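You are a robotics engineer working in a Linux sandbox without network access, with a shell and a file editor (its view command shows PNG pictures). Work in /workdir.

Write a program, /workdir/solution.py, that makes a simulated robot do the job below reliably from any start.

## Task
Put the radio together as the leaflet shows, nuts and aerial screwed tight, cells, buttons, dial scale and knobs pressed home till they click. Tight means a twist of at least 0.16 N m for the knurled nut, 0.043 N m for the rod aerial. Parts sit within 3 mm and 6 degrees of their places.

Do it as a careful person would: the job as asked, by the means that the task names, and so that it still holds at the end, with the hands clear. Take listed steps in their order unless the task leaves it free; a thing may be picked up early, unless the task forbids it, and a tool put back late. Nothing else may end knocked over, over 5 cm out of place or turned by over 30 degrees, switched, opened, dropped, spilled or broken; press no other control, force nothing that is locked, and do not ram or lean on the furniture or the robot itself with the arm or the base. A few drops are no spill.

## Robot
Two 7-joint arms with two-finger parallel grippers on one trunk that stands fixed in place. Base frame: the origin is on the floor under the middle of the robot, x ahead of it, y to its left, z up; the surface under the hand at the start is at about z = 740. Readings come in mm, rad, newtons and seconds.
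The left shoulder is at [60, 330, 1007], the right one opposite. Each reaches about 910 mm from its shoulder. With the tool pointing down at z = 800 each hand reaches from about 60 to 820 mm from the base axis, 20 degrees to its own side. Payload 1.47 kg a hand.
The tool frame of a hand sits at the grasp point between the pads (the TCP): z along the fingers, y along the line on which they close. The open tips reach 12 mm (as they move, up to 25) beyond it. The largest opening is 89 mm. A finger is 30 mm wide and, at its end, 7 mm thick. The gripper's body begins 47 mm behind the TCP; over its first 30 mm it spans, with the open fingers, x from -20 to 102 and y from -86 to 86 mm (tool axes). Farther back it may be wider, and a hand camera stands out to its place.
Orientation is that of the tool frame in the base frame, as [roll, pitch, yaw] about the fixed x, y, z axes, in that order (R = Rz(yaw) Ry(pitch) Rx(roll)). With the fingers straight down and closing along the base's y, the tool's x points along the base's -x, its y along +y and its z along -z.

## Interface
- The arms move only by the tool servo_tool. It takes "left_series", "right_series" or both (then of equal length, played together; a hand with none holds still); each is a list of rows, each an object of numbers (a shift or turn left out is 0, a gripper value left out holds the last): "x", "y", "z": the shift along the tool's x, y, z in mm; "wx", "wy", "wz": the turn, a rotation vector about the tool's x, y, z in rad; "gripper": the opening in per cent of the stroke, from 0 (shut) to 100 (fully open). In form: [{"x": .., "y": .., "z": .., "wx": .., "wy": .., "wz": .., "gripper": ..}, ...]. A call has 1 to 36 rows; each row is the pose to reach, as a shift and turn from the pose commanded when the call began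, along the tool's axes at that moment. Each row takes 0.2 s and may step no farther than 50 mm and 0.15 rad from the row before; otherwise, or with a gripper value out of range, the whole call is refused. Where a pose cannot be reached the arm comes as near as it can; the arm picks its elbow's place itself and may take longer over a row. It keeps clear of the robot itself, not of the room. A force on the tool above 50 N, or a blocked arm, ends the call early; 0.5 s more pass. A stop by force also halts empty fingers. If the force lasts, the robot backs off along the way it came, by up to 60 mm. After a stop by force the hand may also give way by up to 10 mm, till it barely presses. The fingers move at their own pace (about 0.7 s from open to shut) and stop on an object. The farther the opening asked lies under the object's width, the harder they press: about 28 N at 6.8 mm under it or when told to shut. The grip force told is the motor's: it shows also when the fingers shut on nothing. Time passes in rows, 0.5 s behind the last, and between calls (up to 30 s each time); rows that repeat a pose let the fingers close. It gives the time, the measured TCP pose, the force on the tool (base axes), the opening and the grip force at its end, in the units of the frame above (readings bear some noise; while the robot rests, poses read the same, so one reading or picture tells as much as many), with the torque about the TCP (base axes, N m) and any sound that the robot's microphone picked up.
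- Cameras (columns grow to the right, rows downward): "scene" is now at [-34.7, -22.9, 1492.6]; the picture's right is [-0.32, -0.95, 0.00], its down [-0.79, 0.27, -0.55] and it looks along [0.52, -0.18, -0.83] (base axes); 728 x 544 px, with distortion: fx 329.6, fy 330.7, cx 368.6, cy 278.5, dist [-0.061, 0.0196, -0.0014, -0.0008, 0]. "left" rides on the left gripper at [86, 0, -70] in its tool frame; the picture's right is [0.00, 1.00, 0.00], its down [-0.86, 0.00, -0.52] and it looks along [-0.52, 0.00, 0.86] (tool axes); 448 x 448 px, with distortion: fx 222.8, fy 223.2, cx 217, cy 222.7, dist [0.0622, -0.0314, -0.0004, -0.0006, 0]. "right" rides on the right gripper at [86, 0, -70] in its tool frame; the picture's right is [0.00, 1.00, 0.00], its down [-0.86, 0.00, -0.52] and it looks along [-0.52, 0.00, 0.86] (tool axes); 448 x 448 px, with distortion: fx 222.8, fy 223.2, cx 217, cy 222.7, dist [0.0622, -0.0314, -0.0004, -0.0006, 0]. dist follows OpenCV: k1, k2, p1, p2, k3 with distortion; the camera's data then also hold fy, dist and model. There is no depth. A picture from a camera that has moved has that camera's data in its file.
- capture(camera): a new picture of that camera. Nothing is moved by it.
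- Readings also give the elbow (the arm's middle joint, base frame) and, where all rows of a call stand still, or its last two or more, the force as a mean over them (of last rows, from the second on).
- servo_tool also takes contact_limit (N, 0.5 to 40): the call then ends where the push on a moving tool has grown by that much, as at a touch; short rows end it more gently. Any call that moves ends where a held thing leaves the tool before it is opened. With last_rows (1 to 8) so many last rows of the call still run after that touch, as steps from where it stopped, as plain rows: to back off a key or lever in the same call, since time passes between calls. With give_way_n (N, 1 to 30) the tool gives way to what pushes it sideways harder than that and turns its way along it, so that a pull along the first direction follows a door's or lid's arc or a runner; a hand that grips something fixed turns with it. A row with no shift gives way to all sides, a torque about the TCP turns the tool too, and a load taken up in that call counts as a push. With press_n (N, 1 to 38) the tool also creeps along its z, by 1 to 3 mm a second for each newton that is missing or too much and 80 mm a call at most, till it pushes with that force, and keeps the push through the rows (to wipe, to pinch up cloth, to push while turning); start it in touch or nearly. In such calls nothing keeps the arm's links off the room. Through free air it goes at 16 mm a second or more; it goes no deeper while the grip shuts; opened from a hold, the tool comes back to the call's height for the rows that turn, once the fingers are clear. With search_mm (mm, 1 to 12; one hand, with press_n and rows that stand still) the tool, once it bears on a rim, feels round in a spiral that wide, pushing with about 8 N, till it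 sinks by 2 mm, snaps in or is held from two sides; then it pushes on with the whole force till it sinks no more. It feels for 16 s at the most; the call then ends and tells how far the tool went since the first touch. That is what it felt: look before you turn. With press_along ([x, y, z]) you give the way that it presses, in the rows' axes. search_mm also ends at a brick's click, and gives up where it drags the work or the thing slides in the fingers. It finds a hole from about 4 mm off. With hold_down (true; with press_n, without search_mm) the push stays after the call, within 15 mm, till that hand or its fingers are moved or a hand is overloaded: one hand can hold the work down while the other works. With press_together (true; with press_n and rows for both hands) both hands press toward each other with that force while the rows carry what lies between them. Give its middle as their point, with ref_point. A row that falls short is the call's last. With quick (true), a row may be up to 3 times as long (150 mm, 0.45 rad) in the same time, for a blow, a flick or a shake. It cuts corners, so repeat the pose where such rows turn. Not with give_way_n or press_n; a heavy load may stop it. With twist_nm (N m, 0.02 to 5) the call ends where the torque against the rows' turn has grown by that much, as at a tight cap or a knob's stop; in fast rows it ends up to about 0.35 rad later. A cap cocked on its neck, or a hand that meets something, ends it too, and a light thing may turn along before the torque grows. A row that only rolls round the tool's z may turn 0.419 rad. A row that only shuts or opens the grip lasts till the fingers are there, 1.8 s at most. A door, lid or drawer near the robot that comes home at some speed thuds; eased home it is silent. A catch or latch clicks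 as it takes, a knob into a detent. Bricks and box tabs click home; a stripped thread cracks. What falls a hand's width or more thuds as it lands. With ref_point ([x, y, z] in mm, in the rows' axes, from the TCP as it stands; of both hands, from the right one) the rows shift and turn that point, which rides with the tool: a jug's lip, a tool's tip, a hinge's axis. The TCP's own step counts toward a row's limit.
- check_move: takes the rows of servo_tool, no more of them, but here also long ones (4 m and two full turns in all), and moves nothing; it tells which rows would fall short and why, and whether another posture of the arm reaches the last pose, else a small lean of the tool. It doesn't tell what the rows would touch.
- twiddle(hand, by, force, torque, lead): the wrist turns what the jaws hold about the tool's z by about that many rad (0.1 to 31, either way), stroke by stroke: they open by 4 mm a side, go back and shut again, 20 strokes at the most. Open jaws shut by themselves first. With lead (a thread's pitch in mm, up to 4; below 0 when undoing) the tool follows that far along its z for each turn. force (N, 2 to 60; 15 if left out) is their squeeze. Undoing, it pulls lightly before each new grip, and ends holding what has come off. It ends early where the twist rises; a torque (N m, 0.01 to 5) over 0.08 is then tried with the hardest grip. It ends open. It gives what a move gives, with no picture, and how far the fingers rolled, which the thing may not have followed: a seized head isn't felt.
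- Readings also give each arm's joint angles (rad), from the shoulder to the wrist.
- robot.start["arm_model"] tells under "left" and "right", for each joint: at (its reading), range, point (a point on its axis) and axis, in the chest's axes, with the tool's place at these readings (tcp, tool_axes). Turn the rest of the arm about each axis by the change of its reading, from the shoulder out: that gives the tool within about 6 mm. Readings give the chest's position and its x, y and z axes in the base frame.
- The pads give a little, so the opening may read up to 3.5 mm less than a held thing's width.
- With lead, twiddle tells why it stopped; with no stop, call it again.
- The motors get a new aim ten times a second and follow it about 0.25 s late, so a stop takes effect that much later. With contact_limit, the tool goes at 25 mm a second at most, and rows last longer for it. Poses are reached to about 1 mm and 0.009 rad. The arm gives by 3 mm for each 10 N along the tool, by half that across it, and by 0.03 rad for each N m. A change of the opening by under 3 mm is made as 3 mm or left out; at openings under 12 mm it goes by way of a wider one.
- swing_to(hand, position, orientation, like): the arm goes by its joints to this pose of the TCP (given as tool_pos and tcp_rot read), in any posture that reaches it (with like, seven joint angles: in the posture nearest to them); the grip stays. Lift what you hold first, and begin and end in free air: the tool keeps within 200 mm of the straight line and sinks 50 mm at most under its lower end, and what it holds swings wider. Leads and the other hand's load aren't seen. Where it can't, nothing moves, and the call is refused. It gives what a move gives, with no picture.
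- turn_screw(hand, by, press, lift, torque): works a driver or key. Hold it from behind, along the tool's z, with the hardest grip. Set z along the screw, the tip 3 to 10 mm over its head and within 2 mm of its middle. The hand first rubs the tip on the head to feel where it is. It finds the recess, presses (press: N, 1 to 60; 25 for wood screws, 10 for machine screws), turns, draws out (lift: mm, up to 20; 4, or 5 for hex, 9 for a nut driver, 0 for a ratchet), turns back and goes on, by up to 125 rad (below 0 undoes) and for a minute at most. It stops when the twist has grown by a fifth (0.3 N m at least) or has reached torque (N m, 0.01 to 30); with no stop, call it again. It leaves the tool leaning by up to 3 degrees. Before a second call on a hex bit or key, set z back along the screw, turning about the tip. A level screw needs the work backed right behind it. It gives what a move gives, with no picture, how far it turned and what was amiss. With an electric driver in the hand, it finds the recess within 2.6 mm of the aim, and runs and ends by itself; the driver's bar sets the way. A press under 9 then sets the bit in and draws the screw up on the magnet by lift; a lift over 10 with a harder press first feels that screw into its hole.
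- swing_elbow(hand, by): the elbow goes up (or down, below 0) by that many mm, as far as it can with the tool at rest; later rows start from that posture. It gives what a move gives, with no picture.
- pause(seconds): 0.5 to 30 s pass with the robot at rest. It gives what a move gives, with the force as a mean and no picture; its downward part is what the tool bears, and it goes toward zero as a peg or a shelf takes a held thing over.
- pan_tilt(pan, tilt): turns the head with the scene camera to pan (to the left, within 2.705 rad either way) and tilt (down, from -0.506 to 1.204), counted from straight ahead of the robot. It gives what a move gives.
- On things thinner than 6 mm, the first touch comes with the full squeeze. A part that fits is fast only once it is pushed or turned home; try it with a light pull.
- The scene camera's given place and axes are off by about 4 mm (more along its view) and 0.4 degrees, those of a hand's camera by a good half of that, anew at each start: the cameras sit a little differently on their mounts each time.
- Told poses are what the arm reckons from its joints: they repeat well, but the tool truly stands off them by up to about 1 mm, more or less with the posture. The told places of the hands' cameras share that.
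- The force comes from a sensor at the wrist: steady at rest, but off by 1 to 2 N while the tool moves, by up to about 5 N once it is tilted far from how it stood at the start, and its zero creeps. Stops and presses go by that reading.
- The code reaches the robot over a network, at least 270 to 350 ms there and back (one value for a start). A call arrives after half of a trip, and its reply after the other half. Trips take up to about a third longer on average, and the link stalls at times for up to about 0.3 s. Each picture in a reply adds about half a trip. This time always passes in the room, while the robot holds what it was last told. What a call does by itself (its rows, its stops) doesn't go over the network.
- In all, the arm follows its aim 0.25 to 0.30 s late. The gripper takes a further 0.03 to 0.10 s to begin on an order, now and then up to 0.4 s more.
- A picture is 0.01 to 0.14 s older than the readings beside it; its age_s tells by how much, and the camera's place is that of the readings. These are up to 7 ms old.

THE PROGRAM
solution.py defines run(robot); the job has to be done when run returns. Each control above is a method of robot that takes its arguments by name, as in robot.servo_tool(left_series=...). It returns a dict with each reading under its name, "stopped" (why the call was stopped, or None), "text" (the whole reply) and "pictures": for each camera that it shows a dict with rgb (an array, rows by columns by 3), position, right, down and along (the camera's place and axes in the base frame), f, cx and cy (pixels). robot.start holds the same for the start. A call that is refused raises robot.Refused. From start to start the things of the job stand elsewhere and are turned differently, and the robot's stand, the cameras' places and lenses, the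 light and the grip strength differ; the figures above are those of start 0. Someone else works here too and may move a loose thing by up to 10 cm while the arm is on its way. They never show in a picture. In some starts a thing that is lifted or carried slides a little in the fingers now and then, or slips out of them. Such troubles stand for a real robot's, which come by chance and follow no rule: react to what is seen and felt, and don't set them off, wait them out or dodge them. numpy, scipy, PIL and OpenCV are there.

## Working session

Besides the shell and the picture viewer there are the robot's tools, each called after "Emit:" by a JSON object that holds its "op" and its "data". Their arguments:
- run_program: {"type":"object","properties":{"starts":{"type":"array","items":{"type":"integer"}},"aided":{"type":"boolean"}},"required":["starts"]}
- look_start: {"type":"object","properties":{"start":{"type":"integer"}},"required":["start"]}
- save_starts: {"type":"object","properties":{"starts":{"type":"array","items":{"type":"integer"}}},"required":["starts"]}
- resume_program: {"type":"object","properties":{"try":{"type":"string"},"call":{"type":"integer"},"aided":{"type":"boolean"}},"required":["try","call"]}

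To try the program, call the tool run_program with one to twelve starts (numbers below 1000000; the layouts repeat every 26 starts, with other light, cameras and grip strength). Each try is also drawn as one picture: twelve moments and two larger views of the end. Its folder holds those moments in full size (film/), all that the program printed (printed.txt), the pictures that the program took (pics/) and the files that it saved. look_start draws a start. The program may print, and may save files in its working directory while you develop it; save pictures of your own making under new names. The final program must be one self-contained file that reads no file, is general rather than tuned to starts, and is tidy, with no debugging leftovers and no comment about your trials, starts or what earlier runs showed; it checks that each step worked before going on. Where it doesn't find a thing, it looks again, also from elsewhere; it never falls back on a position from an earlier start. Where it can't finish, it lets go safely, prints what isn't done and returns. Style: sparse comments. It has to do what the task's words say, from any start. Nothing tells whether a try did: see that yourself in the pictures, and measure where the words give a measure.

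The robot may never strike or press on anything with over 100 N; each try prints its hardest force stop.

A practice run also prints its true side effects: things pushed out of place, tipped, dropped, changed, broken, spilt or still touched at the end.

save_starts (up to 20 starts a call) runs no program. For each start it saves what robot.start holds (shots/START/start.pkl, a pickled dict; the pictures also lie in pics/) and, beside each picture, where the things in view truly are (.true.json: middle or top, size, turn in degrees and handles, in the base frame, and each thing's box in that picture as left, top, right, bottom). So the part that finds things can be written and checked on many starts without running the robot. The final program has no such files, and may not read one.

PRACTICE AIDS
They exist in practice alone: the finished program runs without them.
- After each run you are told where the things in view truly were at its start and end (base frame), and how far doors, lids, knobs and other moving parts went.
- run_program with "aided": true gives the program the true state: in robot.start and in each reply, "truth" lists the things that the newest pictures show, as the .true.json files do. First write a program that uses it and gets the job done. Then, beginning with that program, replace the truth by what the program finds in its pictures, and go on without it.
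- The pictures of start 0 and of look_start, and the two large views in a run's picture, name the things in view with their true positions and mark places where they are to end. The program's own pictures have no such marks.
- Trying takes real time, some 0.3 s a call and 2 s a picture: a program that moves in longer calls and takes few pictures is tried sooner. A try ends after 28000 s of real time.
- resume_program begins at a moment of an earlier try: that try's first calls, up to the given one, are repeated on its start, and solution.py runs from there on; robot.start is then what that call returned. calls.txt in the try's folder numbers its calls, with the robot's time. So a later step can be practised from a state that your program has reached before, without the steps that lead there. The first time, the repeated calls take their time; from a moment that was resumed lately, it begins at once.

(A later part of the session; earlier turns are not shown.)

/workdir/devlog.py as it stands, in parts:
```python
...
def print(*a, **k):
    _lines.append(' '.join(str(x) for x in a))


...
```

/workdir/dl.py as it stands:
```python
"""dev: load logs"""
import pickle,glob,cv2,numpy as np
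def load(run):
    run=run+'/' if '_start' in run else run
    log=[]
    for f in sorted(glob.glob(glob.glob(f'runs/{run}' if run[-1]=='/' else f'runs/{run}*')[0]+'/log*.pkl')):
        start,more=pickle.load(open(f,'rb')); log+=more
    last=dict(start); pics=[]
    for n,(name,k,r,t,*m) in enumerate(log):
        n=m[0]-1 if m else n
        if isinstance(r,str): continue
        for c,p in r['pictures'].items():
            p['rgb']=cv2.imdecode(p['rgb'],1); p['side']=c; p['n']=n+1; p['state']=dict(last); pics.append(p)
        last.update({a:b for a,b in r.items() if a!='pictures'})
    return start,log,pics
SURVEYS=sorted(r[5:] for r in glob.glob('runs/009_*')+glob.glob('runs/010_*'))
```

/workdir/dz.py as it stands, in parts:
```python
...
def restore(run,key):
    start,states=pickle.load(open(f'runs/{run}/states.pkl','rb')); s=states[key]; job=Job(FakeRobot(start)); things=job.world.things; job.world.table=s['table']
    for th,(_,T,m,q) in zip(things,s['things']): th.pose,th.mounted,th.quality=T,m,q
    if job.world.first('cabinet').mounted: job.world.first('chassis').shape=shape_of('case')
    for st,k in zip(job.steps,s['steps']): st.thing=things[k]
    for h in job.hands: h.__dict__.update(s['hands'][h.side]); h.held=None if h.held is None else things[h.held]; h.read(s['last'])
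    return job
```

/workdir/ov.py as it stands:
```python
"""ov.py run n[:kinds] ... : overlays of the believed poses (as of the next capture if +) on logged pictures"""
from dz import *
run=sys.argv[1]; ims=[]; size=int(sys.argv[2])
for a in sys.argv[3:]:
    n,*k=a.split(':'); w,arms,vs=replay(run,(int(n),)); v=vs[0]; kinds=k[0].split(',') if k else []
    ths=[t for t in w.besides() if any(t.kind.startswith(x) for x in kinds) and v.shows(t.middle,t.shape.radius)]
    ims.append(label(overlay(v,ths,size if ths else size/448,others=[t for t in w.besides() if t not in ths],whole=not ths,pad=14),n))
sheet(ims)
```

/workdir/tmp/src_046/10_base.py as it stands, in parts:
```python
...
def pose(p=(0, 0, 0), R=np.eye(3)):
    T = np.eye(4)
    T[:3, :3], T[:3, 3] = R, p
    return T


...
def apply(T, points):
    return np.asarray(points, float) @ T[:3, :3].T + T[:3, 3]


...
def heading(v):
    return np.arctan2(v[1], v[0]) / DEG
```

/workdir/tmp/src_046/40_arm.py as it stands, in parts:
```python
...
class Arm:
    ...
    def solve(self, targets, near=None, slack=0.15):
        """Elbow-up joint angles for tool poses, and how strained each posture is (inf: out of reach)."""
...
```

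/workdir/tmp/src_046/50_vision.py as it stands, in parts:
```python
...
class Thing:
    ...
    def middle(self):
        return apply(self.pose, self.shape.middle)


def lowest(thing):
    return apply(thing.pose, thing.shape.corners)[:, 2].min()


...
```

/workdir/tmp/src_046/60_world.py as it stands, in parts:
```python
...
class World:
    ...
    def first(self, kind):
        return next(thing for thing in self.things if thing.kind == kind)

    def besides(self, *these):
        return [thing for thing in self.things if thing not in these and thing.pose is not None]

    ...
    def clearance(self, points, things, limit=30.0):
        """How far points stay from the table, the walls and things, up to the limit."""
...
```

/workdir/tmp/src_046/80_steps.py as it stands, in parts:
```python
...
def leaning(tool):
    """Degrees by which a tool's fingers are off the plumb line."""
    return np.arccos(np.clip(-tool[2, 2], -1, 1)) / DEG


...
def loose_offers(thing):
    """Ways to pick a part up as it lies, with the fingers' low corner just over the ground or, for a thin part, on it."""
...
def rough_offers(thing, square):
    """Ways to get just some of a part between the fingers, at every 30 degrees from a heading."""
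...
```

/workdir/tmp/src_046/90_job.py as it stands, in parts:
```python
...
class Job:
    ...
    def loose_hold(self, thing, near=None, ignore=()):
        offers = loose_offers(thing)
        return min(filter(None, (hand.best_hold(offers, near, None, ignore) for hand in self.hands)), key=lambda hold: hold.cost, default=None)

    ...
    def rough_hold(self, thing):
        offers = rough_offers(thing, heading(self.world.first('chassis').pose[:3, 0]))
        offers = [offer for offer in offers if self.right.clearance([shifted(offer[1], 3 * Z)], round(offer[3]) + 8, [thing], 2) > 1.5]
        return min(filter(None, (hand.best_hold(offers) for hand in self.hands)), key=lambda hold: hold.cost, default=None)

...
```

```bash
cd /workdir && cat src/60_world.py; sed -n 1,143p src/30_parts.py
```

```text
# ---------------------------------------------------------------- what lies where

LARGE = ['tray', 'leaflet', 'cabinet', 'panel', 'chassis', 'handle']
SMALL = ['cell', 'cell', 'cell', 'rod', 'speaker', 'amplifier', 'tuner', 'dial scale', 'nut', 'nut',
         'red button', 'blue button', 'yellow button', 'tuning knob', 'volume knob', 'transformer', 'aerial']
GOOD = 0.35


def around(point, radius):
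    return lambda points: np.linalg.norm((points - point)[..., :2], axis=-1) < radius


def levelled(T, height=TABLE):
    return pose((*T[:2, 3], height)) @ turn(Z, heading(T[:3, 0]))


def unspun(thing):
    """A round part's pose, spun about its axis so that its y axis is level."""
    R = thing.pose[:3, :3]
    if thing.kind in ROLLERS or thing.kind in ROUND:
        axis = R[:, 0 if thing.kind in ROLLERS else 2]
        y = unit(np.cross(Z, axis) + 1e-6 * R[:, 1])
        R = np.c_[axis, y, np.cross(axis, y)] if thing.kind in ROLLERS else np.c_[np.cross(y, axis), y, axis]
    return pose(thing.pose[:3, 3], rot(rotvec(R)))


def right_way(thing, views, others, before):
    """The thing as found, or its look-alike the other way round or up where the pictures speak for that."""
    kind = thing.kind
    if kind == 'dial scale':
        up = thing if thing.pose[2, 2] > 0 else settle(Thing(kind, upside_down(thing)), views, others, 0.05 * (thing.pose[2, 2] > -0.9999) + 1e-3)
        if blank_side(up.pose, views):
            thing.pose = upside_down(thing) if up is thing else thing.pose
        else:
            thing.pose = max((up.pose @ S for S in spins(Z, 2)), key=lambda T: redness(kind, T, views))
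    elif kind in TWO_WAY:
        flipped = settle(Thing(kind, thing.pose @ turn(Z, 180), thing.shape), views, others, 0.03 * (abs(thing.pose[2, :3]).max() < 0.9999))
        if kind in TELLS and abs(facing(thing, views)) > 0.03:
            return thing if facing(thing, views) > 0 else flipped
        return max((thing, flipped), key=lambda find: find.quality if before is None else find.pose[:3, 0] @ before[:3, 0])
    elif kind in BOARDS and not racked(thing):
        thing.pose = board_way(thing, views, before)
    elif kind in CAPS and bore_down(thing, views) < 0:
        thing.pose = upside_down(thing)
    elif kind == 'nut':
        flipped = settle(Thing(kind, upside_down(thing)), views, others, 0.1 * (abs(thing.pose[2, :3]).max() < 0.9999))
        return max((thing, flipped), key=lambda find: find.quality * sum(len(view.visible_edges(find.shape, find.pose, others)) for view in views))
    return thing


class World:
    def __init__(self):
        self.things, self.doubt, self.failures = [Thing(kind) for kind in LARGE + SMALL], 0, []
        self.table = np.array([600, -290])  # its middle, roughly, till it is measured

    def first(self, kind):
        return next(thing for thing in self.things if thing.kind == kind)

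    def besides(self, *these):
        return [thing for thing in self.things if thing not in these and thing.pose is not None]

    def radio(self):
        return [thing for thing in self.besides() if thing.mounted]

    def from_edge(self, points):
        """How far inside the table's outline points are."""
        return (TABLE_SIZE / 2 - np.abs(points[..., :2] - self.table)).min(-1)

    def measure_table(self, views):
        """Places the table's outline where it takes in the most of the table's colour and the least else."""
        points = np.concatenate([view.table_points(np.argwhere(view.fingers == 0)[::2, ::-1])[:, :2] for view in views])
        votes = np.concatenate([view.on_table[view.fingers == 0][::2] > 4.6 for view in views]) - 0.35
        xs, ys = np.arange(-100, 1400, 6), np.arange(-1400, 1000, 6)
        total, count = (np.histogram2d(*points.T, (xs, ys), weights=weights)[0] for weights in (votes, None))
        merit = cv2.blur(total / np.maximum(count, 1), (TABLE_SIZE[::-1] // 6).tolist(), borderType=cv2.BORDER_CONSTANT)
        i, j = np.unravel_index(merit.argmax(), merit.shape)
        self.table = np.array([xs[i], ys[j]])

    def move_radio(self, base, T):
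        change = T @ inv(base.pose)
        for thing in self.radio():
            thing.pose = change @ thing.pose

    def close_up(self):
        """From here on the chassis stands for itself with the cabinet on, and what is inside is out of sight."""
        for thing in self.besides(self.first('chassis')):
            thing.pose = None if thing.mounted else thing.pose
        self.first('chassis').shape = shape_of('case')

    def decks(self, kind):
        """The things on which a part of this kind may lie, each with the height of its top."""
        return [(thing, thing.pose[2, 3] + DECKS[thing.kind]) for thing in self.besides()
                if thing.kind in DECKS and thing.kind != kind and kind not in FLAT]

    def levels(self, kind):
        """The heights at which a part may rest: on the table, on a deck or on what stands on the chassis."""
        return [TABLE, *(top for _, top in self.decks(kind))] * 4 + [TABLE + height for height in (24, 37, 51, 64, 80, 92, 110) if self.radio()]

    def ground(self, points, kind, below=np.inf):
        height = np.full(np.shape(points)[:-1], TABLE)
        for deck, top in self.decks(kind):
            if top < below:
                height = np.maximum(height, top * (np.abs(apply(inv(deck.pose), points)[..., :2]) < deck.shape.high[:2]).all(-1))
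        return height

    def laid_flat(self, thing):
        """The nearest pose in which one of the thing's axes is plumb and it lies on the ground if it nearly does."""
        T = unspun(thing)
        axis = T[:3, np.abs(T[2, :3]).argmax()]
        flat = Thing(thing.kind, pose(thing.middle, align(axis, Z * np.sign(axis[2])) @ T[:3, :3]) @ pose(-thing.shape.middle))
        height = lowest(flat) - self.ground(thing.middle, thing.kind, thing.middle[2])
        return shifted(flat.pose, -Z * height * (height < 4))

    def find(self, thing, views, inside=lambda points: True, least=GOOD / 2, enough=GOOD + 0.1):
        """Searches the free pixels for a thing, and moves it to the best find if that is good enough."""
        best, others, tray = Thing(thing.kind), self.besides(thing), self.first('tray')
        home = tray.pose @ HOMES[thing.kind] if tray.pose is not None and thing.kind in HOMES else None
        hints = [T for T in (thing.pose, home, thing.seat) if T is not None and inside(T[:3, 3])]
        for count, keep, lean in ((1500, 6, 0), (4000, 10, 0.5), (4000, 10, 0.15)):
            if best.quality < enough:
                found = search(thing.kind, views, self, inside, others, () if lean else hints, count, keep, lean * (thing.kind not in FLAT))
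                found = [find for find in found if find.quality > best.quality + lean / 10 and (thing.kind not in BOARDS or find.pose[2, 2] > -0.7)]
                best = found[0] if found else best
        if best.pose is None:
            return False
        if thing.kind in BOARDS:
            best = right_way(best, views, others, thing.pose)
        if thing.kind not in FLAT and not racked(best):
            flat = settle(Thing(thing.kind, self.laid_flat(best)), views, others)
            if flat.quality > best.quality - (0.1 if gap(flat.pose, unspun(best))[1] < (20 if thing.kind in CAPS else 6) else 0.03):
                flat.pose, best = self.laid_flat(flat), flat
        best = right_way(best, views, others, thing.pose)
        if best.quality >= least:
            thing.pose, thing.quality = shifted(unspun(best), Z * max(0, TABLE - lowest(best))), best.quality
        return best.quality >= least

    def discover(self, things, views):
        """Finds things in turn; what is known and each good find are kept out of the searches."""
        known = self.besides(*things)
        for thing in things:
            for view in views:
                view.cover(known)
            thing.pose, thing.quality = None, 0
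            if self.find(thing, views) and (thing.quality > GOOD or thing.kind in LARGE):
                known.append(thing)

    def room(self, points, thing):
        """How far points, seen from above, lie from the table's edge and from all but one thing."""
        flat = points * (1, 1, 0)
        gaps = [other.shape.distance(apply(inv(other.pose), flat + Z * (lowest(other) + 3))) for other in self.besides(thing)]
        return np.min([self.from_edge(points), *gaps], axis=0)

    def distances(self, points, things):
        """How far each point is from the table, the walls and things."""
        walls = (self.table - points[:, :2]) * (1, -1) + TABLE_SIZE / 2
        return np.min([points[:, 2] - TABLE, *walls.T, *(thing.shape.distance(apply(inv(thing.pose), points)) for thing in things)], axis=0)

    def clearance(self, points, things, limit=30.0):
        """How far points stay from the table, the walls and things, up to the limit."""
        low, high = points.min(0), points.max(0)
        least = min(limit, *self.distances(np.array([low, high]), []))
        for thing in things:
            shape, middle = thing.shape, thing.middle
            if np.linalg.norm(middle - np.clip(middle, low, high)) < shape.radius + least:
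                local = apply(inv(thing.pose), points)
                local = local[(np.abs(local - shape.middle) < shape.high - shape.middle + max(least, 0)).all(1)]
                if len(local):
                    least = min(least, shape.distance(local[::len(local) // 4000 + 1]).min())
        return least


# ---------------------------------------------------------------- the kit
# A part's frame has x along its length, y toward the radio's back and z up as it rests on the table.

TABLE, TABLE_SIZE = 740.0, np.array([804, 1296])
SIDES = (-1, 1)
CELL_XS, STUD_XS, STEM_XS = (-53, 0, 53), (-75, 75), (-54, -28, -2)
DIAL_REST = slab(44, 14, 8, 16, (14, -36))


def moved(T, solids):
    return [(apply(T, points), material) for points, material in solids]


def frame(x, y, wall, z0, z1, at):
    return [slab(wall, y, z0, z1, (at[0] + s * (x - wall) / 2, at[1])) for s in SIDES] + \
           [slab(x - 2 * wall, wall, z0, z1, (at[0], at[1] + s * (y - wall) / 2)) for s in SIDES]


def chassis_solids():
    grey = [np.r_[extrude(outline(169, 83, 6), 6, 9.5), extrude(outline(166, 80, 4.5), 9.5, 11)], *frame(28, 17, 1.6, 11, 15, (-42, 1))]
    marks = []
    for s in SIDES:
        grey += [slab(2.3, 16, 11, 36.5, (s * 79.5, 25)), slab(2.2, 16, 11, 51.6, (s * 26.5, 25))]
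        grey += [slab(2.2, 2.6, 51.6, 63.5, (s * 26.5, 25 + t * 6.7)) for t in SIDES]
        for x, y, reach, depth, slot, top in ((-38, -34, 32, 9.7, 3.3, 42), (40, -28, 31, 8.3, 2.1, 37.5), (38, -3, 25, 8.3, 2.1, 37.5)):
            grey += [slab(6, (depth - slot) / 2, 11, top, (x + s * (reach - 3), y + t * (depth + slot) / 4)) for t in SIDES]
            grey.append(slab(2.5, slot, 11, top, (x + s * (reach - 1.25), y)))
    for x in CELL_XS:
        grey += [slab(6.7, 1.8, 11, 23.5, (x + s * 17.5, 25 + t * 14.2)) for s in SIDES for t in SIDES]
        marks += frame(34.4, 13.8, 1.9, 11, 11.15, (x - 0.8, 24.9))
    return [(extrude(outline(178, 92, 10), 0, 6), 'grey'), *((solid, 'grey') for solid in grey), *((mark, 'plain') for mark in marks),
            *((lathe((2.9, 11), (2.9, 111.5), (1.9, 113), at=(x, 0), sides=16), 'steel') for x in STUD_XS)]


def cabinet_solids():
    outer, inner = outline(178, 92, 10), outline(170.6, 84.6, 6.3)
    return [*((extrude(np.array([outer[k - 1], outer[k], inner[k], inner[k - 1]]), 0, 88), 'maroon') for k in range(len(outer))),
            (box(-76, 76, -46.3, -46, 7.5, 80.5), 'olive')]


def panel_solids():
    solids = [(extrude(outline(178, 92, 10), 5.2, 9.2), 'cream'), (slab(160, 74, 0, 5.2), 'rough'), (slab(73.3, 23.3, 9.2, 20, (0, -28)), 'dark'),
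              (disc(6.6, 9.2, 10, (44, 29)), 'steel'), (lathe((2, 9.2), (2, 17.5), (1, 19), at=(44, 29), sides=16), 'steel')]
    for x, colour in zip(STEM_XS, ('red', 'yellow', 'blue')):
        solids += [(slab(20, 16, 9.2, 9.35, (x, 29)), colour), (lathe((2.2, 9.2), (2.2, 15), (1.2, 16.5), at=(x, 29), sides=16), 'dark')]
    for s in SIDES:
        solids += [(disc(3.2, 9.2, 9.35, (s * 75, 0), 16), 'plain'), (disc(5.6, 9.2, 9.8, (s * 60, -28)), 'steel'),
                   (lathe((3, 9.2), (3, 18.5), (2, 20), at=(s * 60, -28), sides=16), 'steel')]
    return solids


def handle_solids():
    solids = [(slab(73.3, 15.8, 31.7, 36.7), 'brown')]
    for s in SIDES:
        solids += [(slab(38, 16.2, 0, 4, (s * 67, 0)), 'steel'), (disc(3.25, 4, 4.15, (s * 75, 0), 16), 'plain'),
                   (np.array([(s * x, y, z) for x, z in ((48, 0), (50, 4), (35.2, 32), (32.7, 32)) for y in (-8.1, 8.1)]), 'steel')]
    return solids


def board_solids(width, height, colour):
    return [(slab(width, 1.6, 0, height), colour), (box(7 - width / 2, width / 2 - 7, -9.5, -0.8, 20, height - 20), 'rough')]


def tray_solids():
    rough = [slab(18, 4, 8, 13, (x, y)) for x in (-102, -19, 64) for y in (8, 35.5)] + [slab(22, 3, 8, 11, (-93, y)) for y in (-27, -47)]
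    rough += [slab(8, 11, 8, 40, (x, 85)) for x in (-130, -72)] + [slab(48, 10, 8, 22, (-14, 87)), slab(60, 10, 8, 22, (62, 87))]
    return [(slab(289, 235, 0.5, 8), 'wood'), *((solid, 'rough') for solid in (DIAL_REST, disc(2.5, 8, 16, (122, 88), 8), *rough))]


def button_solids(colour):
    return [(lathe((7.85, 0), (7.85, 12), (7.3, 12.6)), colour)]


LYING = turn(Y, 90)
SOLIDS = {
    'chassis': chassis_solids(), 'cabinet': cabinet_solids(), 'panel': panel_solids(), 'handle': handle_solids(), 'tray': tray_solids(),
    'leaflet': [*moved(turn(X, -29), [(box(-210, 210, 0, 1.5, 1, 300), 'paper')]),
                (np.array([(s * 207, y, z) for s in SIDES for y, z in ((4, 0), (194, 0), (147, 258))]), 'rough')],
    'transformer': [(slab(23.8, 12.6, 0, 21.8), 'iron'), (slab(12.4, 13.1, 5.4, 16.4), 'label')],
    'speaker': [(disc(12.95, 12.6, 20.35), 'dark'), (slab(57.8, 57.8, 0, 2.65), 'steel'), (lathe((21.9, 2.65), (12.8, 12.6)), 'steel'), (disc(26.7, -0.15, 0), 'dark')],
    'amplifier': board_solids(44, 70, 'amber'), 'tuner': board_solids(56, 60, 'green'),
    'cell': moved(LYING, [(disc(12.35, -24.7, 9.7), 'navy'), (disc(12.5, 9.7, 22.7), 'red'), (disc(3.6, 22.7, 24.7, sides=16), 'steel')]),
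    'rod': moved(LYING, [(disc(6.15, -23.35, 23.35, sides=24), 'copper'), (disc(5, -50, 50, sides=24), 'dark')]),
    'nut': [(disc(6.55, 0, 4.1, sides=24), 'brass'), (disc(10.85, 4.1, 12.9), 'brass'), *((disc(3, z, z + 0.1, sides=16), 'plain') for z in (-0.1, 12.9))],
    'red button': button_solids('red'), 'yellow button': button_solids('yellow'), 'blue button': button_solids('blue'),
    'dial scale': [(slab(68, 18.1, 0, 3.5), 'ivory'), (slab(68, 1.7, 3.5, 3.65), 'plain'), (box(6.5, 8, -8.9, 8.9, 3.5, 3.8), 'red')],
    'volume knob': [(lathe((10.72, 0), (10.72, 14), (9.35, 15.9)), 'dark')],
    'tuning knob': [(lathe((13.72, 0), (13.72, 14.1), (12.2, 16)), 'light')],
    'aerial': [(lathe((4.2, 101.4), (4.2, 106.6), (3.2, 108.6), sides=16), 'dark'),
               *((disc(r, z0, z1, sides=16), 'chrome') for r, z0, z1 in ((6.7, 0, 10.2), (4.5, 10.2, 95.3), (3.1, 95.3, 101.4)))]}
SOLIDS['radio'] = [(slab(178, 92, 0, 112), 'rough'), (slab(156, 16, 112, 135), 'rough')]
SOLIDS['case'] = [*moved(pose(6 * Z), SOLIDS['cabinet']), SOLIDS['chassis'][0], *SOLIDS['chassis'][-2:]]

# What is left out of searches, and what is taken for background, where that is not simply the thing's shape.
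COVERS = {'tray': SOLIDS['tray'][-4:],
          'leaflet': [(apply(turn(X, lean), box(x, x + 43, 0, 1, z, z + 39)), 'paper')
                      for lean, length in ((-29, 300), (-89, 200)) for x in range(-215, 215, 43) for z in range(-2, length, 39)]}
GROUNDS = {'tray': [SOLIDS['tray'][0], (DIAL_REST, 'dark')]}
HOMES = {'amplifier': pose((-14, 87, 8)), 'tuner': pose((62, 87, 8)), 'aerial': pose((122, 88, 8)), 'dial scale': pose((14, -36, 16))}
BOARDS = ('amplifier', 'tuner')
FLAT = ('chassis', 'tray', 'leaflet')
CAPS = ('red button', 'yellow button', 'blue button', 'volume knob', 'tuning knob')
ROUND, ROLLERS, TWO_WAY = (*CAPS, 'nut', 'aerial'), ('cell', 'rod'), ('chassis', 'cabinet', 'dial scale')
HEADINGS = dict.fromkeys(('tray', 'leaflet', *BOARDS), (-135, -45))
DECKS = {'tray': 8, 'chassis': 11, 'panel': 9.2}
ALOFT = TABLE + 10  # ground above this is the radio
# A patch that is red, unlike its twin half a turn away: its points, the way it faces and the redness that parts the two.
TELLS = {'cabinet': (np.array([(x, 46, z) for x in range(-63, 64, 14) for z in range(20, 71, 10)]), Y, 0.26),
         'dial scale': (np.array([(7.25, y, 3.8) for y in np.linspace(-7, 7, 60)]), Z, 0.38)}
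# Components on a board's front that tell which way round it is: x, z and colour.
COMPONENTS = {'amplifier': ((0, 35, 'navy'), (-11, 46, 'navy'), (11, 24, 'copper')),
              'tuner': ((5.5, 35.5, 'navy'), (-5.5, 35.5, 'copper'), (-16.5, 24.5, 'copper'), (16.5, 35.5, 'dark'))}
# The ways in which a part can lie on the table, each as its direction that then points up.
UPS = {'transformer': (Z, X, -X, Y, -Y), 'speaker': (Z, -Z, np.array([0, 0.74, -0.67])), 'amplifier': (Y, -Y), 'tuner': (Y, -Y),
       'cell': (Z, X), 'rod': (Z,), 'cabinet': (Z, Y, -Y), 'panel': (Z,), 'handle': (Z, Y, -Y, -Z), 'dial scale': (Z, -Z), 'aerial': (X, -X),
       **dict.fromkeys((*CAPS, 'nut'), (Z, X, -X, -Z))}


@functools.lru_cache(None)
def shape_of(kind):
    size = np.ptp(np.concatenate([points for points, _ in SOLIDS[kind]]), axis=0).max()
    return Shape(SOLIDS[kind], max(1.2, size / 60))


def fingertip(opening):
    """How far the fingers reach beyond the tool's point."""
    return np.sqrt(55 ** 2 - (opening / 2 - 9) ** 2) - 30.04


@functools.lru_cache(None)
def fingers(opening):
    pad, tip, knuckle = opening / 2, fingertip(opening), 58 + 0.32 * opening
    profiles = ((15.2, ((pad, tip), (pad + 7, tip), (pad + 7, tip - 12), (pad, tip - 12))),
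                (15.6, ((pad, tip - 11), (pad + 12, tip - 11), (pad + 14, tip - 44), (pad, tip - 44))),
                (12, ((pad, tip - 42), (pad + 14, tip - 42), (pad + 28, tip - 48), (knuckle, tip - 59), (knuckle, -77), (20, -77), (min(pad, 20), -47))))
    return Shape([(np.array([(x, s * y, z) for y, z in profile for x in (-half, half)]), 'rough') for s in SIDES for half, profile in profiles], 3.0)


WRIST = Shape([(solid, 'rough') for solid in (
    np.r_[box(-20, 29, -52, 52, -47, -77), box(-21, 38, -53, 53, -77, -100)], slab(76, 106, -145, -90), disc(45, -260, -145, sides=16), box(-58, -33, -18, 18, -120, -80),
    np.array([(x, y, z) for x, z in ((102, -77), (84, -62), (72, -72), (38, -115), (38, -128), (92, -90)) for y in (-20, 20)]))], 7.0)
```

```bash
cd /workdir && python3 ov.py 046_start88 600 502 504 504:nut 486 && cat > h1.py <<'E'
from dz import *
job=restore('046_start88','12r2'); th=job.steps[12].thing; w=job.world; w.doubt=1
print(th.pose, th.middle, lowest(th))
ch=w.first('chassis'); tr=w.first('tray')
print('in chassis',apply(inv(ch.pose),th.middle),'in tray',apply(inv(tr.pose),th.middle), tr.pose, ch.pose)
def show(h): return None if h is None else (h.hand.side,round(h.cost,1),h.width,h.opening,round(leaning(h.tool)))
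print(len(loose_offers(th)))
print(show(job.loose_hold(th)), show(job.loose_hold(th,None,[tr])), show(job.rough_hold(th)))
for t in w.besides(): print(t.kind,t.middle.round(),t.mounted)
E
python3 h1.py
```

```text
[[  -0.11   -0.98    0.14  623.33]
 [   0.98   -0.09    0.15 -116.3 ]
 [  -0.14    0.16    0.98  900.96]
 [   0.      0.      0.      1.  ]] [ 624.25 -115.32  907.26] 899.5922696347352
in chassis [-170.52   79.71  167.33] in tray [ 89.59  55.06 167.27] [[  0.     1.    -0.   569.14]
 [ -1.     0.    -0.   -25.76]
 [ -0.     0.     1.   740.  ]
 [  0.     0.     0.     1.  ]] [[  -0.03    1.      0.    538.71]
 [  -1.     -0.03    0.   -283.27]
 [   0.     -0.      1.    740.21]
 [   0.      0.      0.      1.  ]]
384
('right', np.float64(0.3), 22, 40, 5) ('right', np.float64(0.4), 22, 40, 1) ('right', np.float64(0.1), np.float64(21.864909163991456), np.float64(39.864909163991456), 0)
tray [569. -26. 760.] False
leaflet [ 839. -199.  872.] False
panel [ 539. -283.  839.] True
chassis [ 539. -283.  797.] True
handle [ 539. -283.  857.] True
dial scale [534. -41. 758.] False
nut [ 541. -208.  848.] True
nut [ 624. -115.  907.] False
red button [501.  66. 754.] False
blue button [432. -99. 746.] False
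yellow button [559. 216. 746.] False
tuning knob [678. 182. 748.] False
volume knob [365. -34. 748.] False
aerial [ 658. -149.  802.] False
```

View /workdir/tmp/a.png

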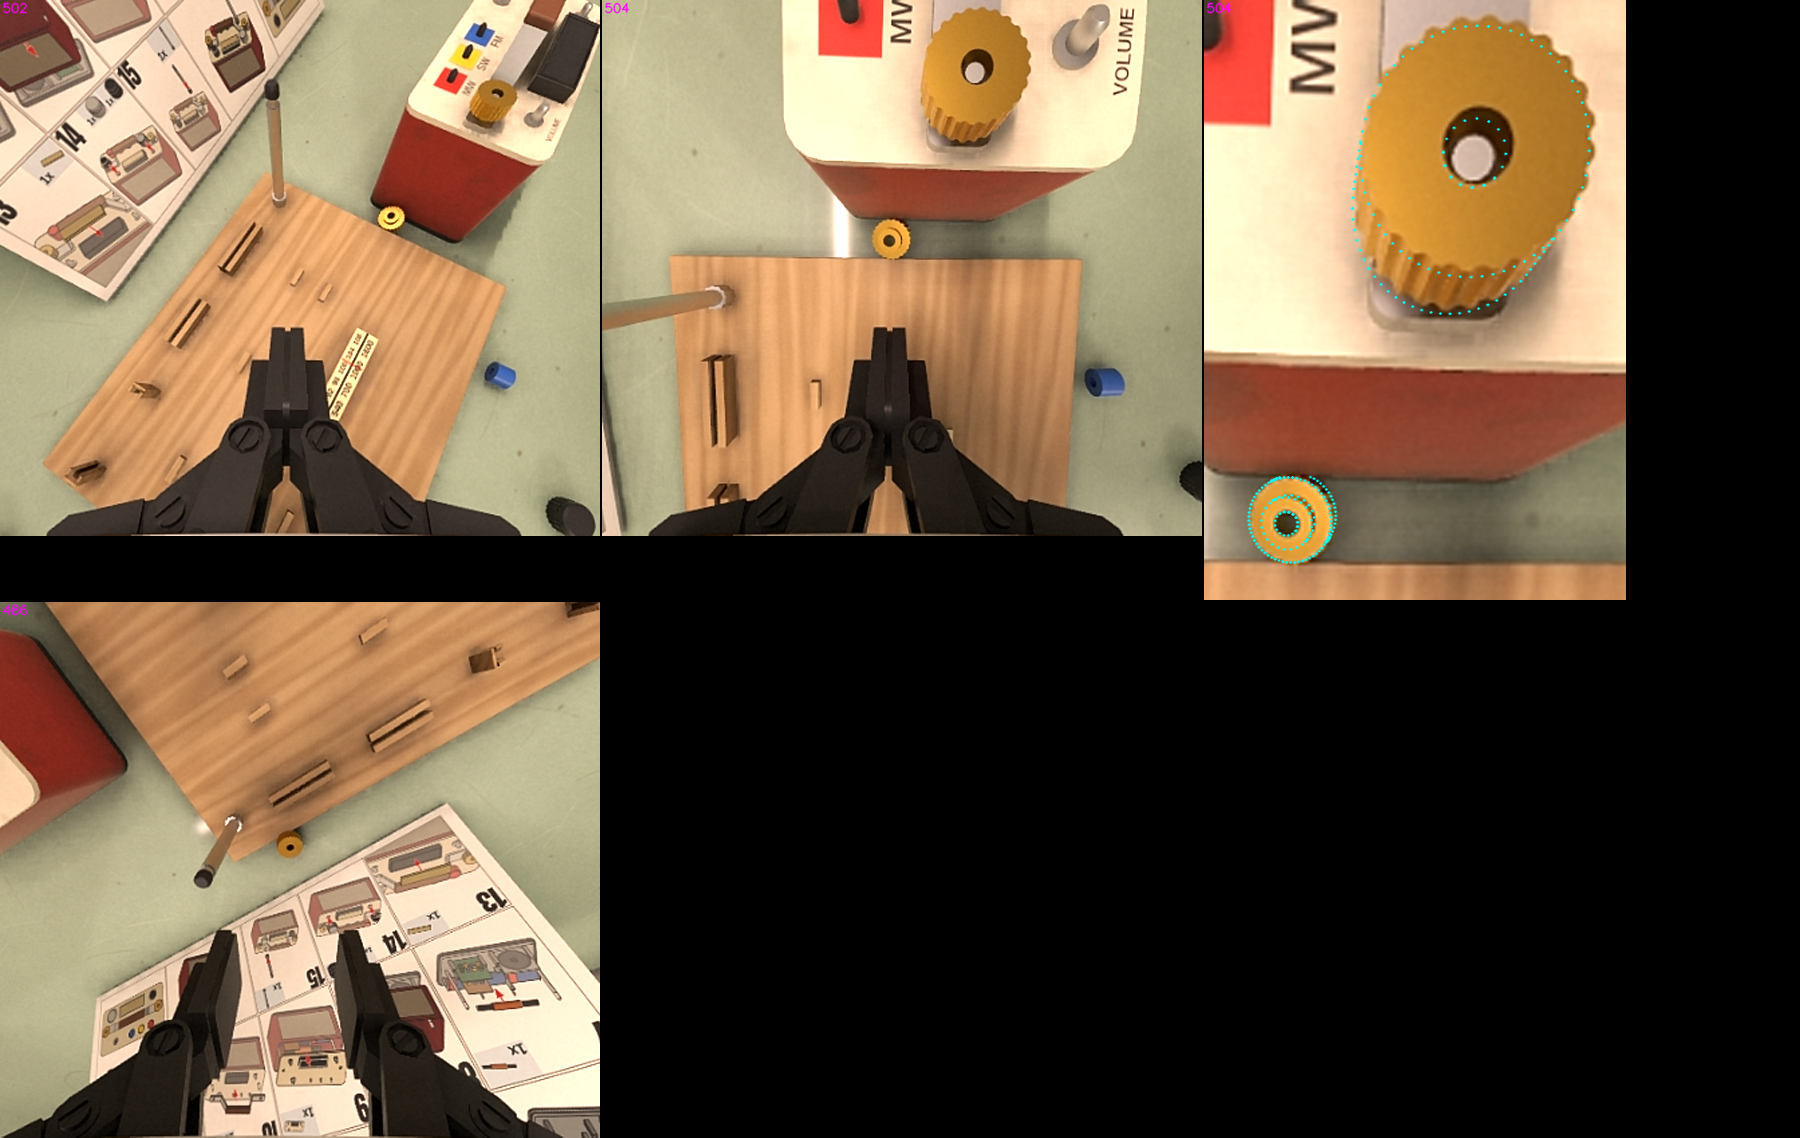

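```bash
cd /workdir && cat > h1.py <<'E'
from dz import *
job=restore('046_start88','12r3'); th=job.steps[12].thing; w=job.world; w.doubt=1
print(th.pose, th.middle, lowest(th))
ch=w.first('chassis'); tr=w.first('tray')
print('in chassis',apply(inv(ch.pose),th.middle),'in tray',apply(inv(tr.pose),th.middle))
def show(h): return None if h is None else (h.hand.side,round(h.cost,1),h.width,h.opening,round(leaning(h.tool)))
print(show(job.loose_hold(th)), show(job.loose_hold(th,None,[tr])), show(job.rough_hold(th)))
for name,offers in (('loose',loose_offers(th)),('rough',rough_offers(th,heading(ch.pose[:3,0])))):
  print(name,len(offers))
  rows=[]
  st={h.side:h.solve([o[1] for o in offers])[1] for h in job.hands}
  for k,(c,T,part,width) in enumerate(offers):
    r=job.right.clearance([T],width+6,[th],5); r2=job.right.clearance([T],width+6,[th,tr],5)
    if r2>-2: rows.append((round(r,1),round(r2,1),round(c,1),round(st['right'][k],1),round(st['left'][k],1),round(leaning(T)),T[:3,2].round(2),T[:3,0].round(2),T[:3,3].round()))
  rows.sort(key=lambda r:-r[0])
  for r in rows[:25]: print(*r)
  print(len(rows))
E
python3 h1.py
```

```text
[[   0.53    0.83   -0.18  560.58]
 [   0.78   -0.56   -0.27 -182.07]
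 [  -0.32    0.     -0.95  756.01]
 [   0.      0.      0.      1.  ]] [ 559.4  -183.79  749.91] 740.312643150629
in chassis [-100.11   17.3     9.85] in tray [158.03  -9.83   9.91]
None None None
loose 320
-1.7 -1.7 14.8 0.3 inf 37 [-0.09 -0.6  -0.8 ] [ 0.26 -0.79  0.56] [ 565. -181.  774.]
-1.7 -1.7 14.6 0.3 inf 37 [-0.09 -0.6  -0.8 ] [ 0.26 -0.79  0.56] [ 565. -181.  774.]
-1.7 -1.7 13.7 0.2 inf 35 [-0.32 -0.47 -0.82] [-0.46 -0.68  0.57] [ 563. -179.  771.]
-1.8 -1.8 13.0 0.1 0.3 25 [-0.24 -0.35 -0.91] [ 0.51  0.75 -0.42] [ 558. -185.  771.]
-1.8 -1.8 15.3 0.3 inf 38 [ 0.03 -0.62 -0.79] [ 0.48 -0.68  0.55] [ 565. -179.  775.]
-1.8 -1.8 15.0 0.3 inf 38 [ 0.03 -0.62 -0.79] [ 0.48 -0.68  0.55] [ 565. -179.  775.]
-1.8 -1.8 15.1 0.4 1.0 51 [-0.02 -0.78 -0.63] [ 0.27 -0.61  0.75] [ 563. -174.  773.]
-1.8 -1.8 14.8 0.4 1.0 51 [-0.02 -0.78 -0.63] [ 0.27 -0.61  0.75] [ 563. -174.  773.]
-1.8 -1.8 14.2 0.2 inf 36 [-0.19 -0.56 -0.81] [ 0.01 -0.82  0.57] [ 563. -182.  773.]
-1.8 -1.8 13.9 0.2 inf 36 [-0.19 -0.56 -0.81] [ 0.01 -0.82  0.57] [ 563. -182.  773.]
-1.8 -1.8 14.5 0.4 0.8 51 [-0.18 -0.75 -0.63] [ 0.06 -0.65  0.76] [ 564. -176.  772.]
-1.8 -1.8 14.2 0.4 0.8 51 [-0.18 -0.75 -0.63] [ 0.06 -0.65  0.76] [ 564. -176.  772.]
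-1.8 -1.8 13.7 0.1 0.2 21 [-0.19 -0.29 -0.94] [-0.3  -0.89  0.34] [ 561. -185.  772.]
-1.8 -1.8 12.8 0.1 0.2 21 [-0.19 -0.29 -0.94] [-0.3  -0.89  0.34] [ 560. -188.  772.]
-1.8 -1.8 13.9 0.2 inf 35 [-0.26 -0.52 -0.82] [-0.24 -0.79  0.57] [ 562. -181.  772.]
-1.8 -1.8 13.2 0.2 inf 35 [-0.26 -0.52 -0.82] [-0.24 -0.79  0.57] [ 562. -183.  772.]
-1.8 -1.8 14.2 0.4 inf 50 [-0.31 -0.7  -0.64] [-0.16 -0.63  0.76] [ 564. -175.  771.]
-1.8 -1.8 13.7 0.3 inf 50 [-0.31 -0.7  -0.64] [-0.16 -0.63  0.76] [ 564. -177.  771.]
-1.8 -1.8 13.3 0.2 inf 35 [-0.32 -0.47 -0.82] [-0.46 -0.68  0.57] [ 561. -182.  771.]
-1.8 -1.8 13.6 0.4 0.6 50 [-0.43 -0.63 -0.64] [-0.36 -0.53  0.77] [ 564. -177.  769.]
-1.8 -1.8 14.6 0.1 inf 28 [-0.14 -0.45 -0.88] [-0.24  0.88 -0.41] [ 565. -186.  774.]
-1.8 -1.8 14.3 0.1 inf 28 [-0.14 -0.45 -0.88] [-0.24  0.88 -0.41] [ 565. -186.  774.]
-1.8 -1.8 13.8 0.1 0.3 25 [-0.22 -0.37 -0.9 ] [ 0.28  0.86 -0.42] [ 561. -184.  772.]
-1.8 -1.8 12.9 0.1 0.3 25 [-0.22 -0.37 -0.9 ] [ 0.28  0.86 -0.42] [ 560. -186.  772.]
-1.9 -1.8 13.5 0.6 inf 52 [ 0.15 -0.77 -0.62] [ 0.46 -0.5   0.74] [ 562. -173.  773.]
54
rough 881
-1.7 -1.7 1.1 0.4 0.9 50 [-0.03 -0.77 -0.64] [-0.02 -0.64  0.77] [ 560. -169.  769.]
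-1.8 -1.8 0.6 0.2 inf 20 [-0.01 -0.34 -0.94] [-0.03 -0.94  0.34] [ 559. -179.  770.]
-1.8 -1.8 0.6 0.2 inf 20 [-0.01 -0.34 -0.94] [-0.03 -0.94  0.34] [ 559. -183.  770.]
-1.8 -1.8 0.8 0.3 0.4 35 [-0.02 -0.57 -0.82] [-0.03 -0.82  0.57] [ 560. -174.  770.]
-1.8 -1.8 0.8 0.3 0.4 35 [-0.02 -0.57 -0.82] [-0.03 -0.82  0.57] [ 559. -177.  770.]
-1.8 -1.8 0.8 0.3 inf 35 [-0.02 -0.57 -0.82] [-0.03 -0.82  0.57] [ 559. -181.  770.]
-1.8 -1.8 1.1 0.3 inf 35 [-0.02 -0.57 -0.82] [-0.03 -0.82  0.57] [ 559. -189.  770.]
-1.8 -1.8 0.9 0.4 0.9 50 [-0.03 -0.77 -0.64] [-0.02 -0.64  0.77] [ 559. -173.  769.]
-1.8 -1.8 0.8 0.4 0.9 50 [-0.03 -0.77 -0.64] [-0.02 -0.64  0.77] [ 559. -177.  769.]
-1.8 -1.8 1.0 0.4 0.9 50 [-0.03 -0.77 -0.64] [-0.02 -0.64  0.77] [ 559. -185.  769.]
-1.8 -1.8 0.8 0.6 inf 35 [ 0.27 -0.51 -0.82] [ 0.39 -0.72  0.57] [ 556. -179.  770.]
-1.8 -1.8 0.6 0.1 0.3 25 [-0.22 -0.36 -0.91] [ 0.48  0.77 -0.42] [ 559. -185.  770.]
-1.8 -1.8 0.4 0.1 0.2 12 [-0.01 -0.21 -0.98] [ 0.03  0.98 -0.21] [ 559. -187.  769.]
-1.8 -1.8 0.3 0.1 inf 12 [-0.01 -0.21 -0.98] [ 0.03  0.98 -0.21] [ 559. -183.  769.]
-1.8 -1.8 0.7 0.2 inf 25 [-0.01 -0.42 -0.91] [ 0.03  0.91 -0.42] [ 559. -181.  770.]
-1.8 -1.8 0.7 0.2 inf 25 [-0.01 -0.42 -0.91] [ 0.03  0.91 -0.42] [ 559. -177.  770.]
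-1.8 -1.8 0.8 0.2 inf 35 [-0.3  -0.49 -0.82] [-0.43 -0.7   0.57] [ 563. -178.  770.]
-1.8 -1.8 0.7 0.2 inf 35 [-0.3  -0.49 -0.82] [-0.43 -0.7   0.57] [ 561. -182.  770.]
-1.8 -1.8 0.8 0.4 0.6 50 [-0.41 -0.65 -0.64] [-0.34 -0.55  0.77] [ 563. -178.  769.]
-1.9 -1.9 0.5 0.1 0.2 20 [-0.18 -0.29 -0.94] [-0.5  -0.8   0.34] [ 558. -187.  770.]
-2.0 -2.0 0.9 0.3 inf 35 [-0.02 -0.57 -0.82] [-0.03 -0.82  0.57] [ 559. -185.  770.]
-2.0 1.4 1.3 0.4 0.9 50 [-0.03 -0.77 -0.64] [-0.02 -0.64  0.77] [ 560. -165.  769.]
-2.0 -1.6 0.9 0.9 inf 50 [ 0.36 -0.68 -0.64] [ 0.3  -0.57  0.77] [ 554. -174.  769.]
-2.1 -1.8 0.7 0.1 0.3 25 [-0.22 -0.36 -0.91] [ 0.48  0.77 -0.42] [ 561. -182.  770.]
-2.2 -1.2 1.1 0.3 0.4 35 [-0.02 -0.57 -0.82] [-0.03 -0.82  0.57] [ 560. -170.  770.]
107
```

```bash
cd /workdir && cat src/10_base.py src/40_arm.py; grep -n "def distance" -A14 src/20_shape.py; cat ed.py
```

```text
"""Puts the radio kit together in the leaflet's order.

Parts are found by fitting their shapes to the hand cameras' pictures, lowered into place by feel, and checked
by depth and sight, by their click or by their twist. A step that goes wrong is looked at afresh and tried again."""

import collections
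import functools
import itertools

import cv2
import numpy as np
from numpy.linalg import inv
from scipy.spatial import ConvexHull
from scipy.spatial.transform import Rotation

# Millimetres and radians throughout; a pose is a 4 x 4 matrix.
X, Y, Z = np.eye(3)
DEG = np.pi / 180


def unit(v):
    return v / np.maximum(np.linalg.norm(v, axis=-1, keepdims=True), 1e-12)


def rot(vector):
    return Rotation.from_rotvec(vector).as_matrix()


def rotvec(R):
    return Rotation.from_matrix(R).as_rotvec()


def pose(p=(0, 0, 0), R=np.eye(3)):
    T = np.eye(4)
    T[:3, :3], T[:3, 3] = R, p
    return T


def turn(axis, degrees):
    return pose(R=rot(axis * degrees * DEG))


def apply(T, points):
    return np.asarray(points, float) @ T[:3, :3].T + T[:3, 3]


def shifted(T, by):
    return pose(by) @ T


def nudged(T, step):
    """T shifted by step[:3] and turned by step[3:] about its own origin, in the outer axes."""
    return pose(T[:3, 3] + step[:3], rot(step[3:]) @ T[:3, :3])


def step_between(A, B):
    return np.r_[B[:3, 3] - A[:3, 3], rotvec(B[:3, :3] @ A[:3, :3].T)]


def gap(A, B):
    """Distance in mm and angle in degrees between two poses."""
    step = step_between(A, B)
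    return np.linalg.norm(step[:3]), np.linalg.norm(step[3:]) / DEG


def align(a, b):
    """The shortest turn that takes direction a to direction b."""
    axis = np.cross(a, b)
    if np.linalg.norm(axis) < 1e-9:
        return np.eye(3) if a @ b > 0 else rot(np.pi * unit(np.cross(a, X if abs(a[0]) < 0.9 else Y)))
    return rot(unit(axis) * np.arctan2(np.linalg.norm(axis), a @ b))


def heading(v):
    return np.arctan2(v[1], v[0]) / DEG


# ---------------------------------------------------------------- arms

DOWN = np.diag([1.0, -1, -1])
MOUNT = pose((86, 0, -70), np.array([[0, -0.8558, -0.5173], [1, 0, 0], [0, -0.5173, 0.8558]]))
STROKE = 88.8
ROW_KEYS = ('x', 'y', 'z', 'wx', 'wy', 'wz')


class Trouble(Exception):
    """A step did not work out and has to be looked at again."""


class Refusal(Trouble):
    """The robot would not make a move."""


class Stuck(Trouble):
    """The part between the fingers is fast to the radio."""


def tool_pose(p, azimuth=0, pitch=0):
    """Fingers down, the camera toward the azimuth, and the fingers pitched that way."""
    return pose(p) @ turn(Z, azimuth) @ turn(Y, -pitch) @ pose(R=DOWN)


def between(A, B, step=10.0, angle=0.1):
    """The poses of a straight move, without the first."""
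    move = step_between(A, B)
    n = max(1, int(np.ceil(max(np.linalg.norm(move[:3]) / step, np.linalg.norm(move[3:]) / angle))))
    return [nudged(A, move * (i + 1) / n) for i in range(n)]


class Arm:
    def __init__(self, robot, side):
        self.robot, self.side = robot, side
        start = robot.start
        model, chest = start['arm_model'][side], pose(start['chest position'], np.transpose(start['chest axes']))
        self.axes, self.points = unit(np.array(model['axis']) @ chest[:3, :3].T), apply(chest, model['point'])
        self.at, self.limits = np.array(model['at']), np.transpose(model['range'])
        self.tool_at = chest @ pose(model['tcp'], rot(rotvec(np.transpose(model['tool_axes']))))
        self.shoulder = self.points[0]
        self.mount, self.cast, self.eyes = np.eye(4), None, []
        self.read(start)
        self.aim = self.tool

    def read(self, reply):
        self.joints = np.array(reply[self.side + '_joint angles'])
        self.tool = pose(reply[self.side + '_tool_pos'], Rotation.from_euler('xyz', reply[self.side + '_tcp_rot']).as_matrix())
        self.force, self.width = np.array(reply[self.side + '_force']), reply[self.side + '_gripper_width']
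        return reply

    def forward(self, joints):
        """Tool poses, joint axes and points on them, for rows of joint angles."""
        R, p, axes, points = np.tile(np.eye(3), (len(joints), 1, 1)), np.zeros((len(joints), 3)), [], []
        for axis, point, angle in zip(self.axes, self.points, (joints - self.at).T):
            axes.append(R @ axis)
            points.append(R @ point + p)
            R = R @ rot(angle[:, None] * axis)
            p = points[-1] - R @ point
        moved = np.tile(np.eye(4), (len(joints), 1, 1))
        moved[:, :3, :3], moved[:, :3, 3] = R, p
        return moved @ self.tool_at, np.stack(axes, 1), np.stack(points, 1)

    def solve(self, targets, near=None, slack=0.15):
        """Elbow-up joint angles for tool poses, and how strained each posture is (inf: out of reach)."""
        targets = np.reshape(targets, (-1, 4, 4))
        rest, pull = np.array([0, 0.3, 0, 1.8, 0, 1.0, 0]), np.array([0.05, 0.3, 1, 0.3, 1, 0.3, 0.1]) ** 2
        low, high = self.limits[0] + 0.3, self.limits[1] - 0.3
        low[3], low[5] = 0.65, -0.8
        q = np.tile(rest if near is None else near, (len(targets), 1))
        if near is None:
            wrist = targets[:, :3, 3] - 247 * targets[:, :3, 2] - self.shoulder
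            q[:, 0] = np.arctan2(wrist[:, 1], wrist[:, 0]) * np.sign(self.axes[0, 2])
            tool, axes, _ = self.forward(q)
            a, b = tool[:, :3, 0], targets[:, :3, 0] + targets[:, :3, 2] * (targets[:, 2, 0] / (1 - targets[:, 2, 2] + 1e-6))[:, None]
            q[:, 6] = np.arctan2((np.cross(a, b) * axes[:, 6]).sum(1), (a * b).sum(1))
        for _ in range(30):
            tool, axes, points = self.forward(q)
            miss = np.c_[targets[:, :3, 3] - tool[:, :3, 3], 200 * rotvec(targets[:, :3, :3] @ tool[:, :3, :3].transpose(0, 2, 1))]
            Jt = np.concatenate([np.cross(axes, tool[:, None, :3, 3] - points), 200 * axes], 2)
            over = q - np.clip(q, low, high)
            stiffness = pull + 100 * (over != 0) + 2 + 0.3 * (miss ** 2).sum(1, keepdims=True)
            H = Jt @ Jt.transpose(0, 2, 1) + stiffness[:, None] * np.eye(7)
            step = np.linalg.solve(H, Jt @ miss[..., None] - (pull * (q - rest) + 100 * over)[..., None])[..., 0]
            q = q + step / np.maximum(np.abs(step).max(1, keepdims=True) / 0.35, 1)
        strain = (pull * (q - rest) ** 2).sum(1) + 30 * (over ** 2).sum(1)
        wrist = targets[:, :3, 3] - 247 * targets[:, :3, 2]
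        own, opposite = (np.linalg.norm(wrist[:, :2] - self.shoulder[:2] * (1, side), axis=1) for side in (1, -1))
        apart = (opposite > 240) & (wrist[:, 0] > 120) & ((own > 280) | (wrist[:, 2] > 930))
        return q, np.where(apart & (np.linalg.norm(miss, axis=1) < 1.5) & (np.abs(over).max(1) < slack), strain, np.inf)

    def call(self, name, **arguments):
        """A call after which the commanded pose is only known from the reading."""
        try:
            reply = self.read(getattr(self.robot, name)(**arguments))
        except self.robot.Refused as refusal:
            raise Refusal(f'the {self.side} arm refused to move: {refusal}')
        self.aim = self.tool
        return reply

    def servo(self, poses, opening=None, **options):
        """Plays tool poses as rows and returns the last reply."""
        for first in range(0, len(poses), 36):
            chunk, back = poses[first:first + 36], inv(self.aim)
            rows = [dict(zip(ROW_KEYS, step_between(np.eye(4), back @ T).tolist())) for T in chunk]
            if opening is not None:
                rows[0]['gripper'] = float(np.clip(100 * opening / STROKE, 0, 100))
            reply = self.call('servo_tool', **{self.side + '_series': rows}, **options)
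            if reply['stopped']:
                break
            if 'press_n' not in options and gap(self.tool, chunk[-1])[0] < 2.5:
                self.aim = chunk[-1]
        return reply

    def swing(self, target, like):
        reply = self.call('swing_to', hand=self.side, position=target[:3, 3].tolist(), like=like.tolist(),
                          orientation=Rotation.from_matrix(target[:3, :3]).as_euler('xyz').tolist())
        if gap(self.tool, target)[0] < 2.5:
            self.aim = target
        return reply


88:    def distance(self, points):
89-        """A lower bound of each point's distance from the shape; below zero inside it."""
90-        heights = np.asarray(points, np.float32) @ self.planes[:, :3].T.astype(np.float32) + self.planes[:, 3].astype(np.float32)
91-        return np.maximum.reduceat(heights, self.starts, axis=1).min(1)
92-
93-    def hides(self, points, eye):
94-        """Which points are hidden from the eye by this shape."""
95-        normals, offsets = self.planes[:, :3].T.astype(np.float32), self.planes[:, 3].astype(np.float32) + 0.12
96-        here = points.astype(np.float32) @ normals + offsets
97-        slope = eye.astype(np.float32) @ normals + offsets - here
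98-        t = -here / np.where(np.abs(slope) < 1e-6, 1e-6, slope)
99-        enter = np.maximum.reduceat(np.where(slope <= -1e-6, t, 0), self.starts, axis=1)
100-        leave = np.minimum.reduceat(np.where(slope > -1e-6, t, 1), self.starts, axis=1)
101-        return (np.maximum(enter, 0) < np.minimum(leave, 1)).any(1)
102-
import os
def sub(f,a,b,n=1):
    f=f if os.path.exists(f) else [g for g in ('src/'+x for x in os.listdir('src')) if g[4:].startswith(f)][0]
    s=open(f).read(); assert s.count(a)>=1,(f,a); assert n==0 or s.count(a)==1,('many',f,a); open(f,'w').write(s.replace(a,b))

def block(f,start,end,new):
    f=[g for g in ('src/'+x for x in os.listdir('src')) if g[4:].startswith(f)][0]
    s=open(f).read(); a=s.index(start); b=s.index(end,a+1) if end else len(s); open(f,'w').write(s[:a]+new+s[b:])
```

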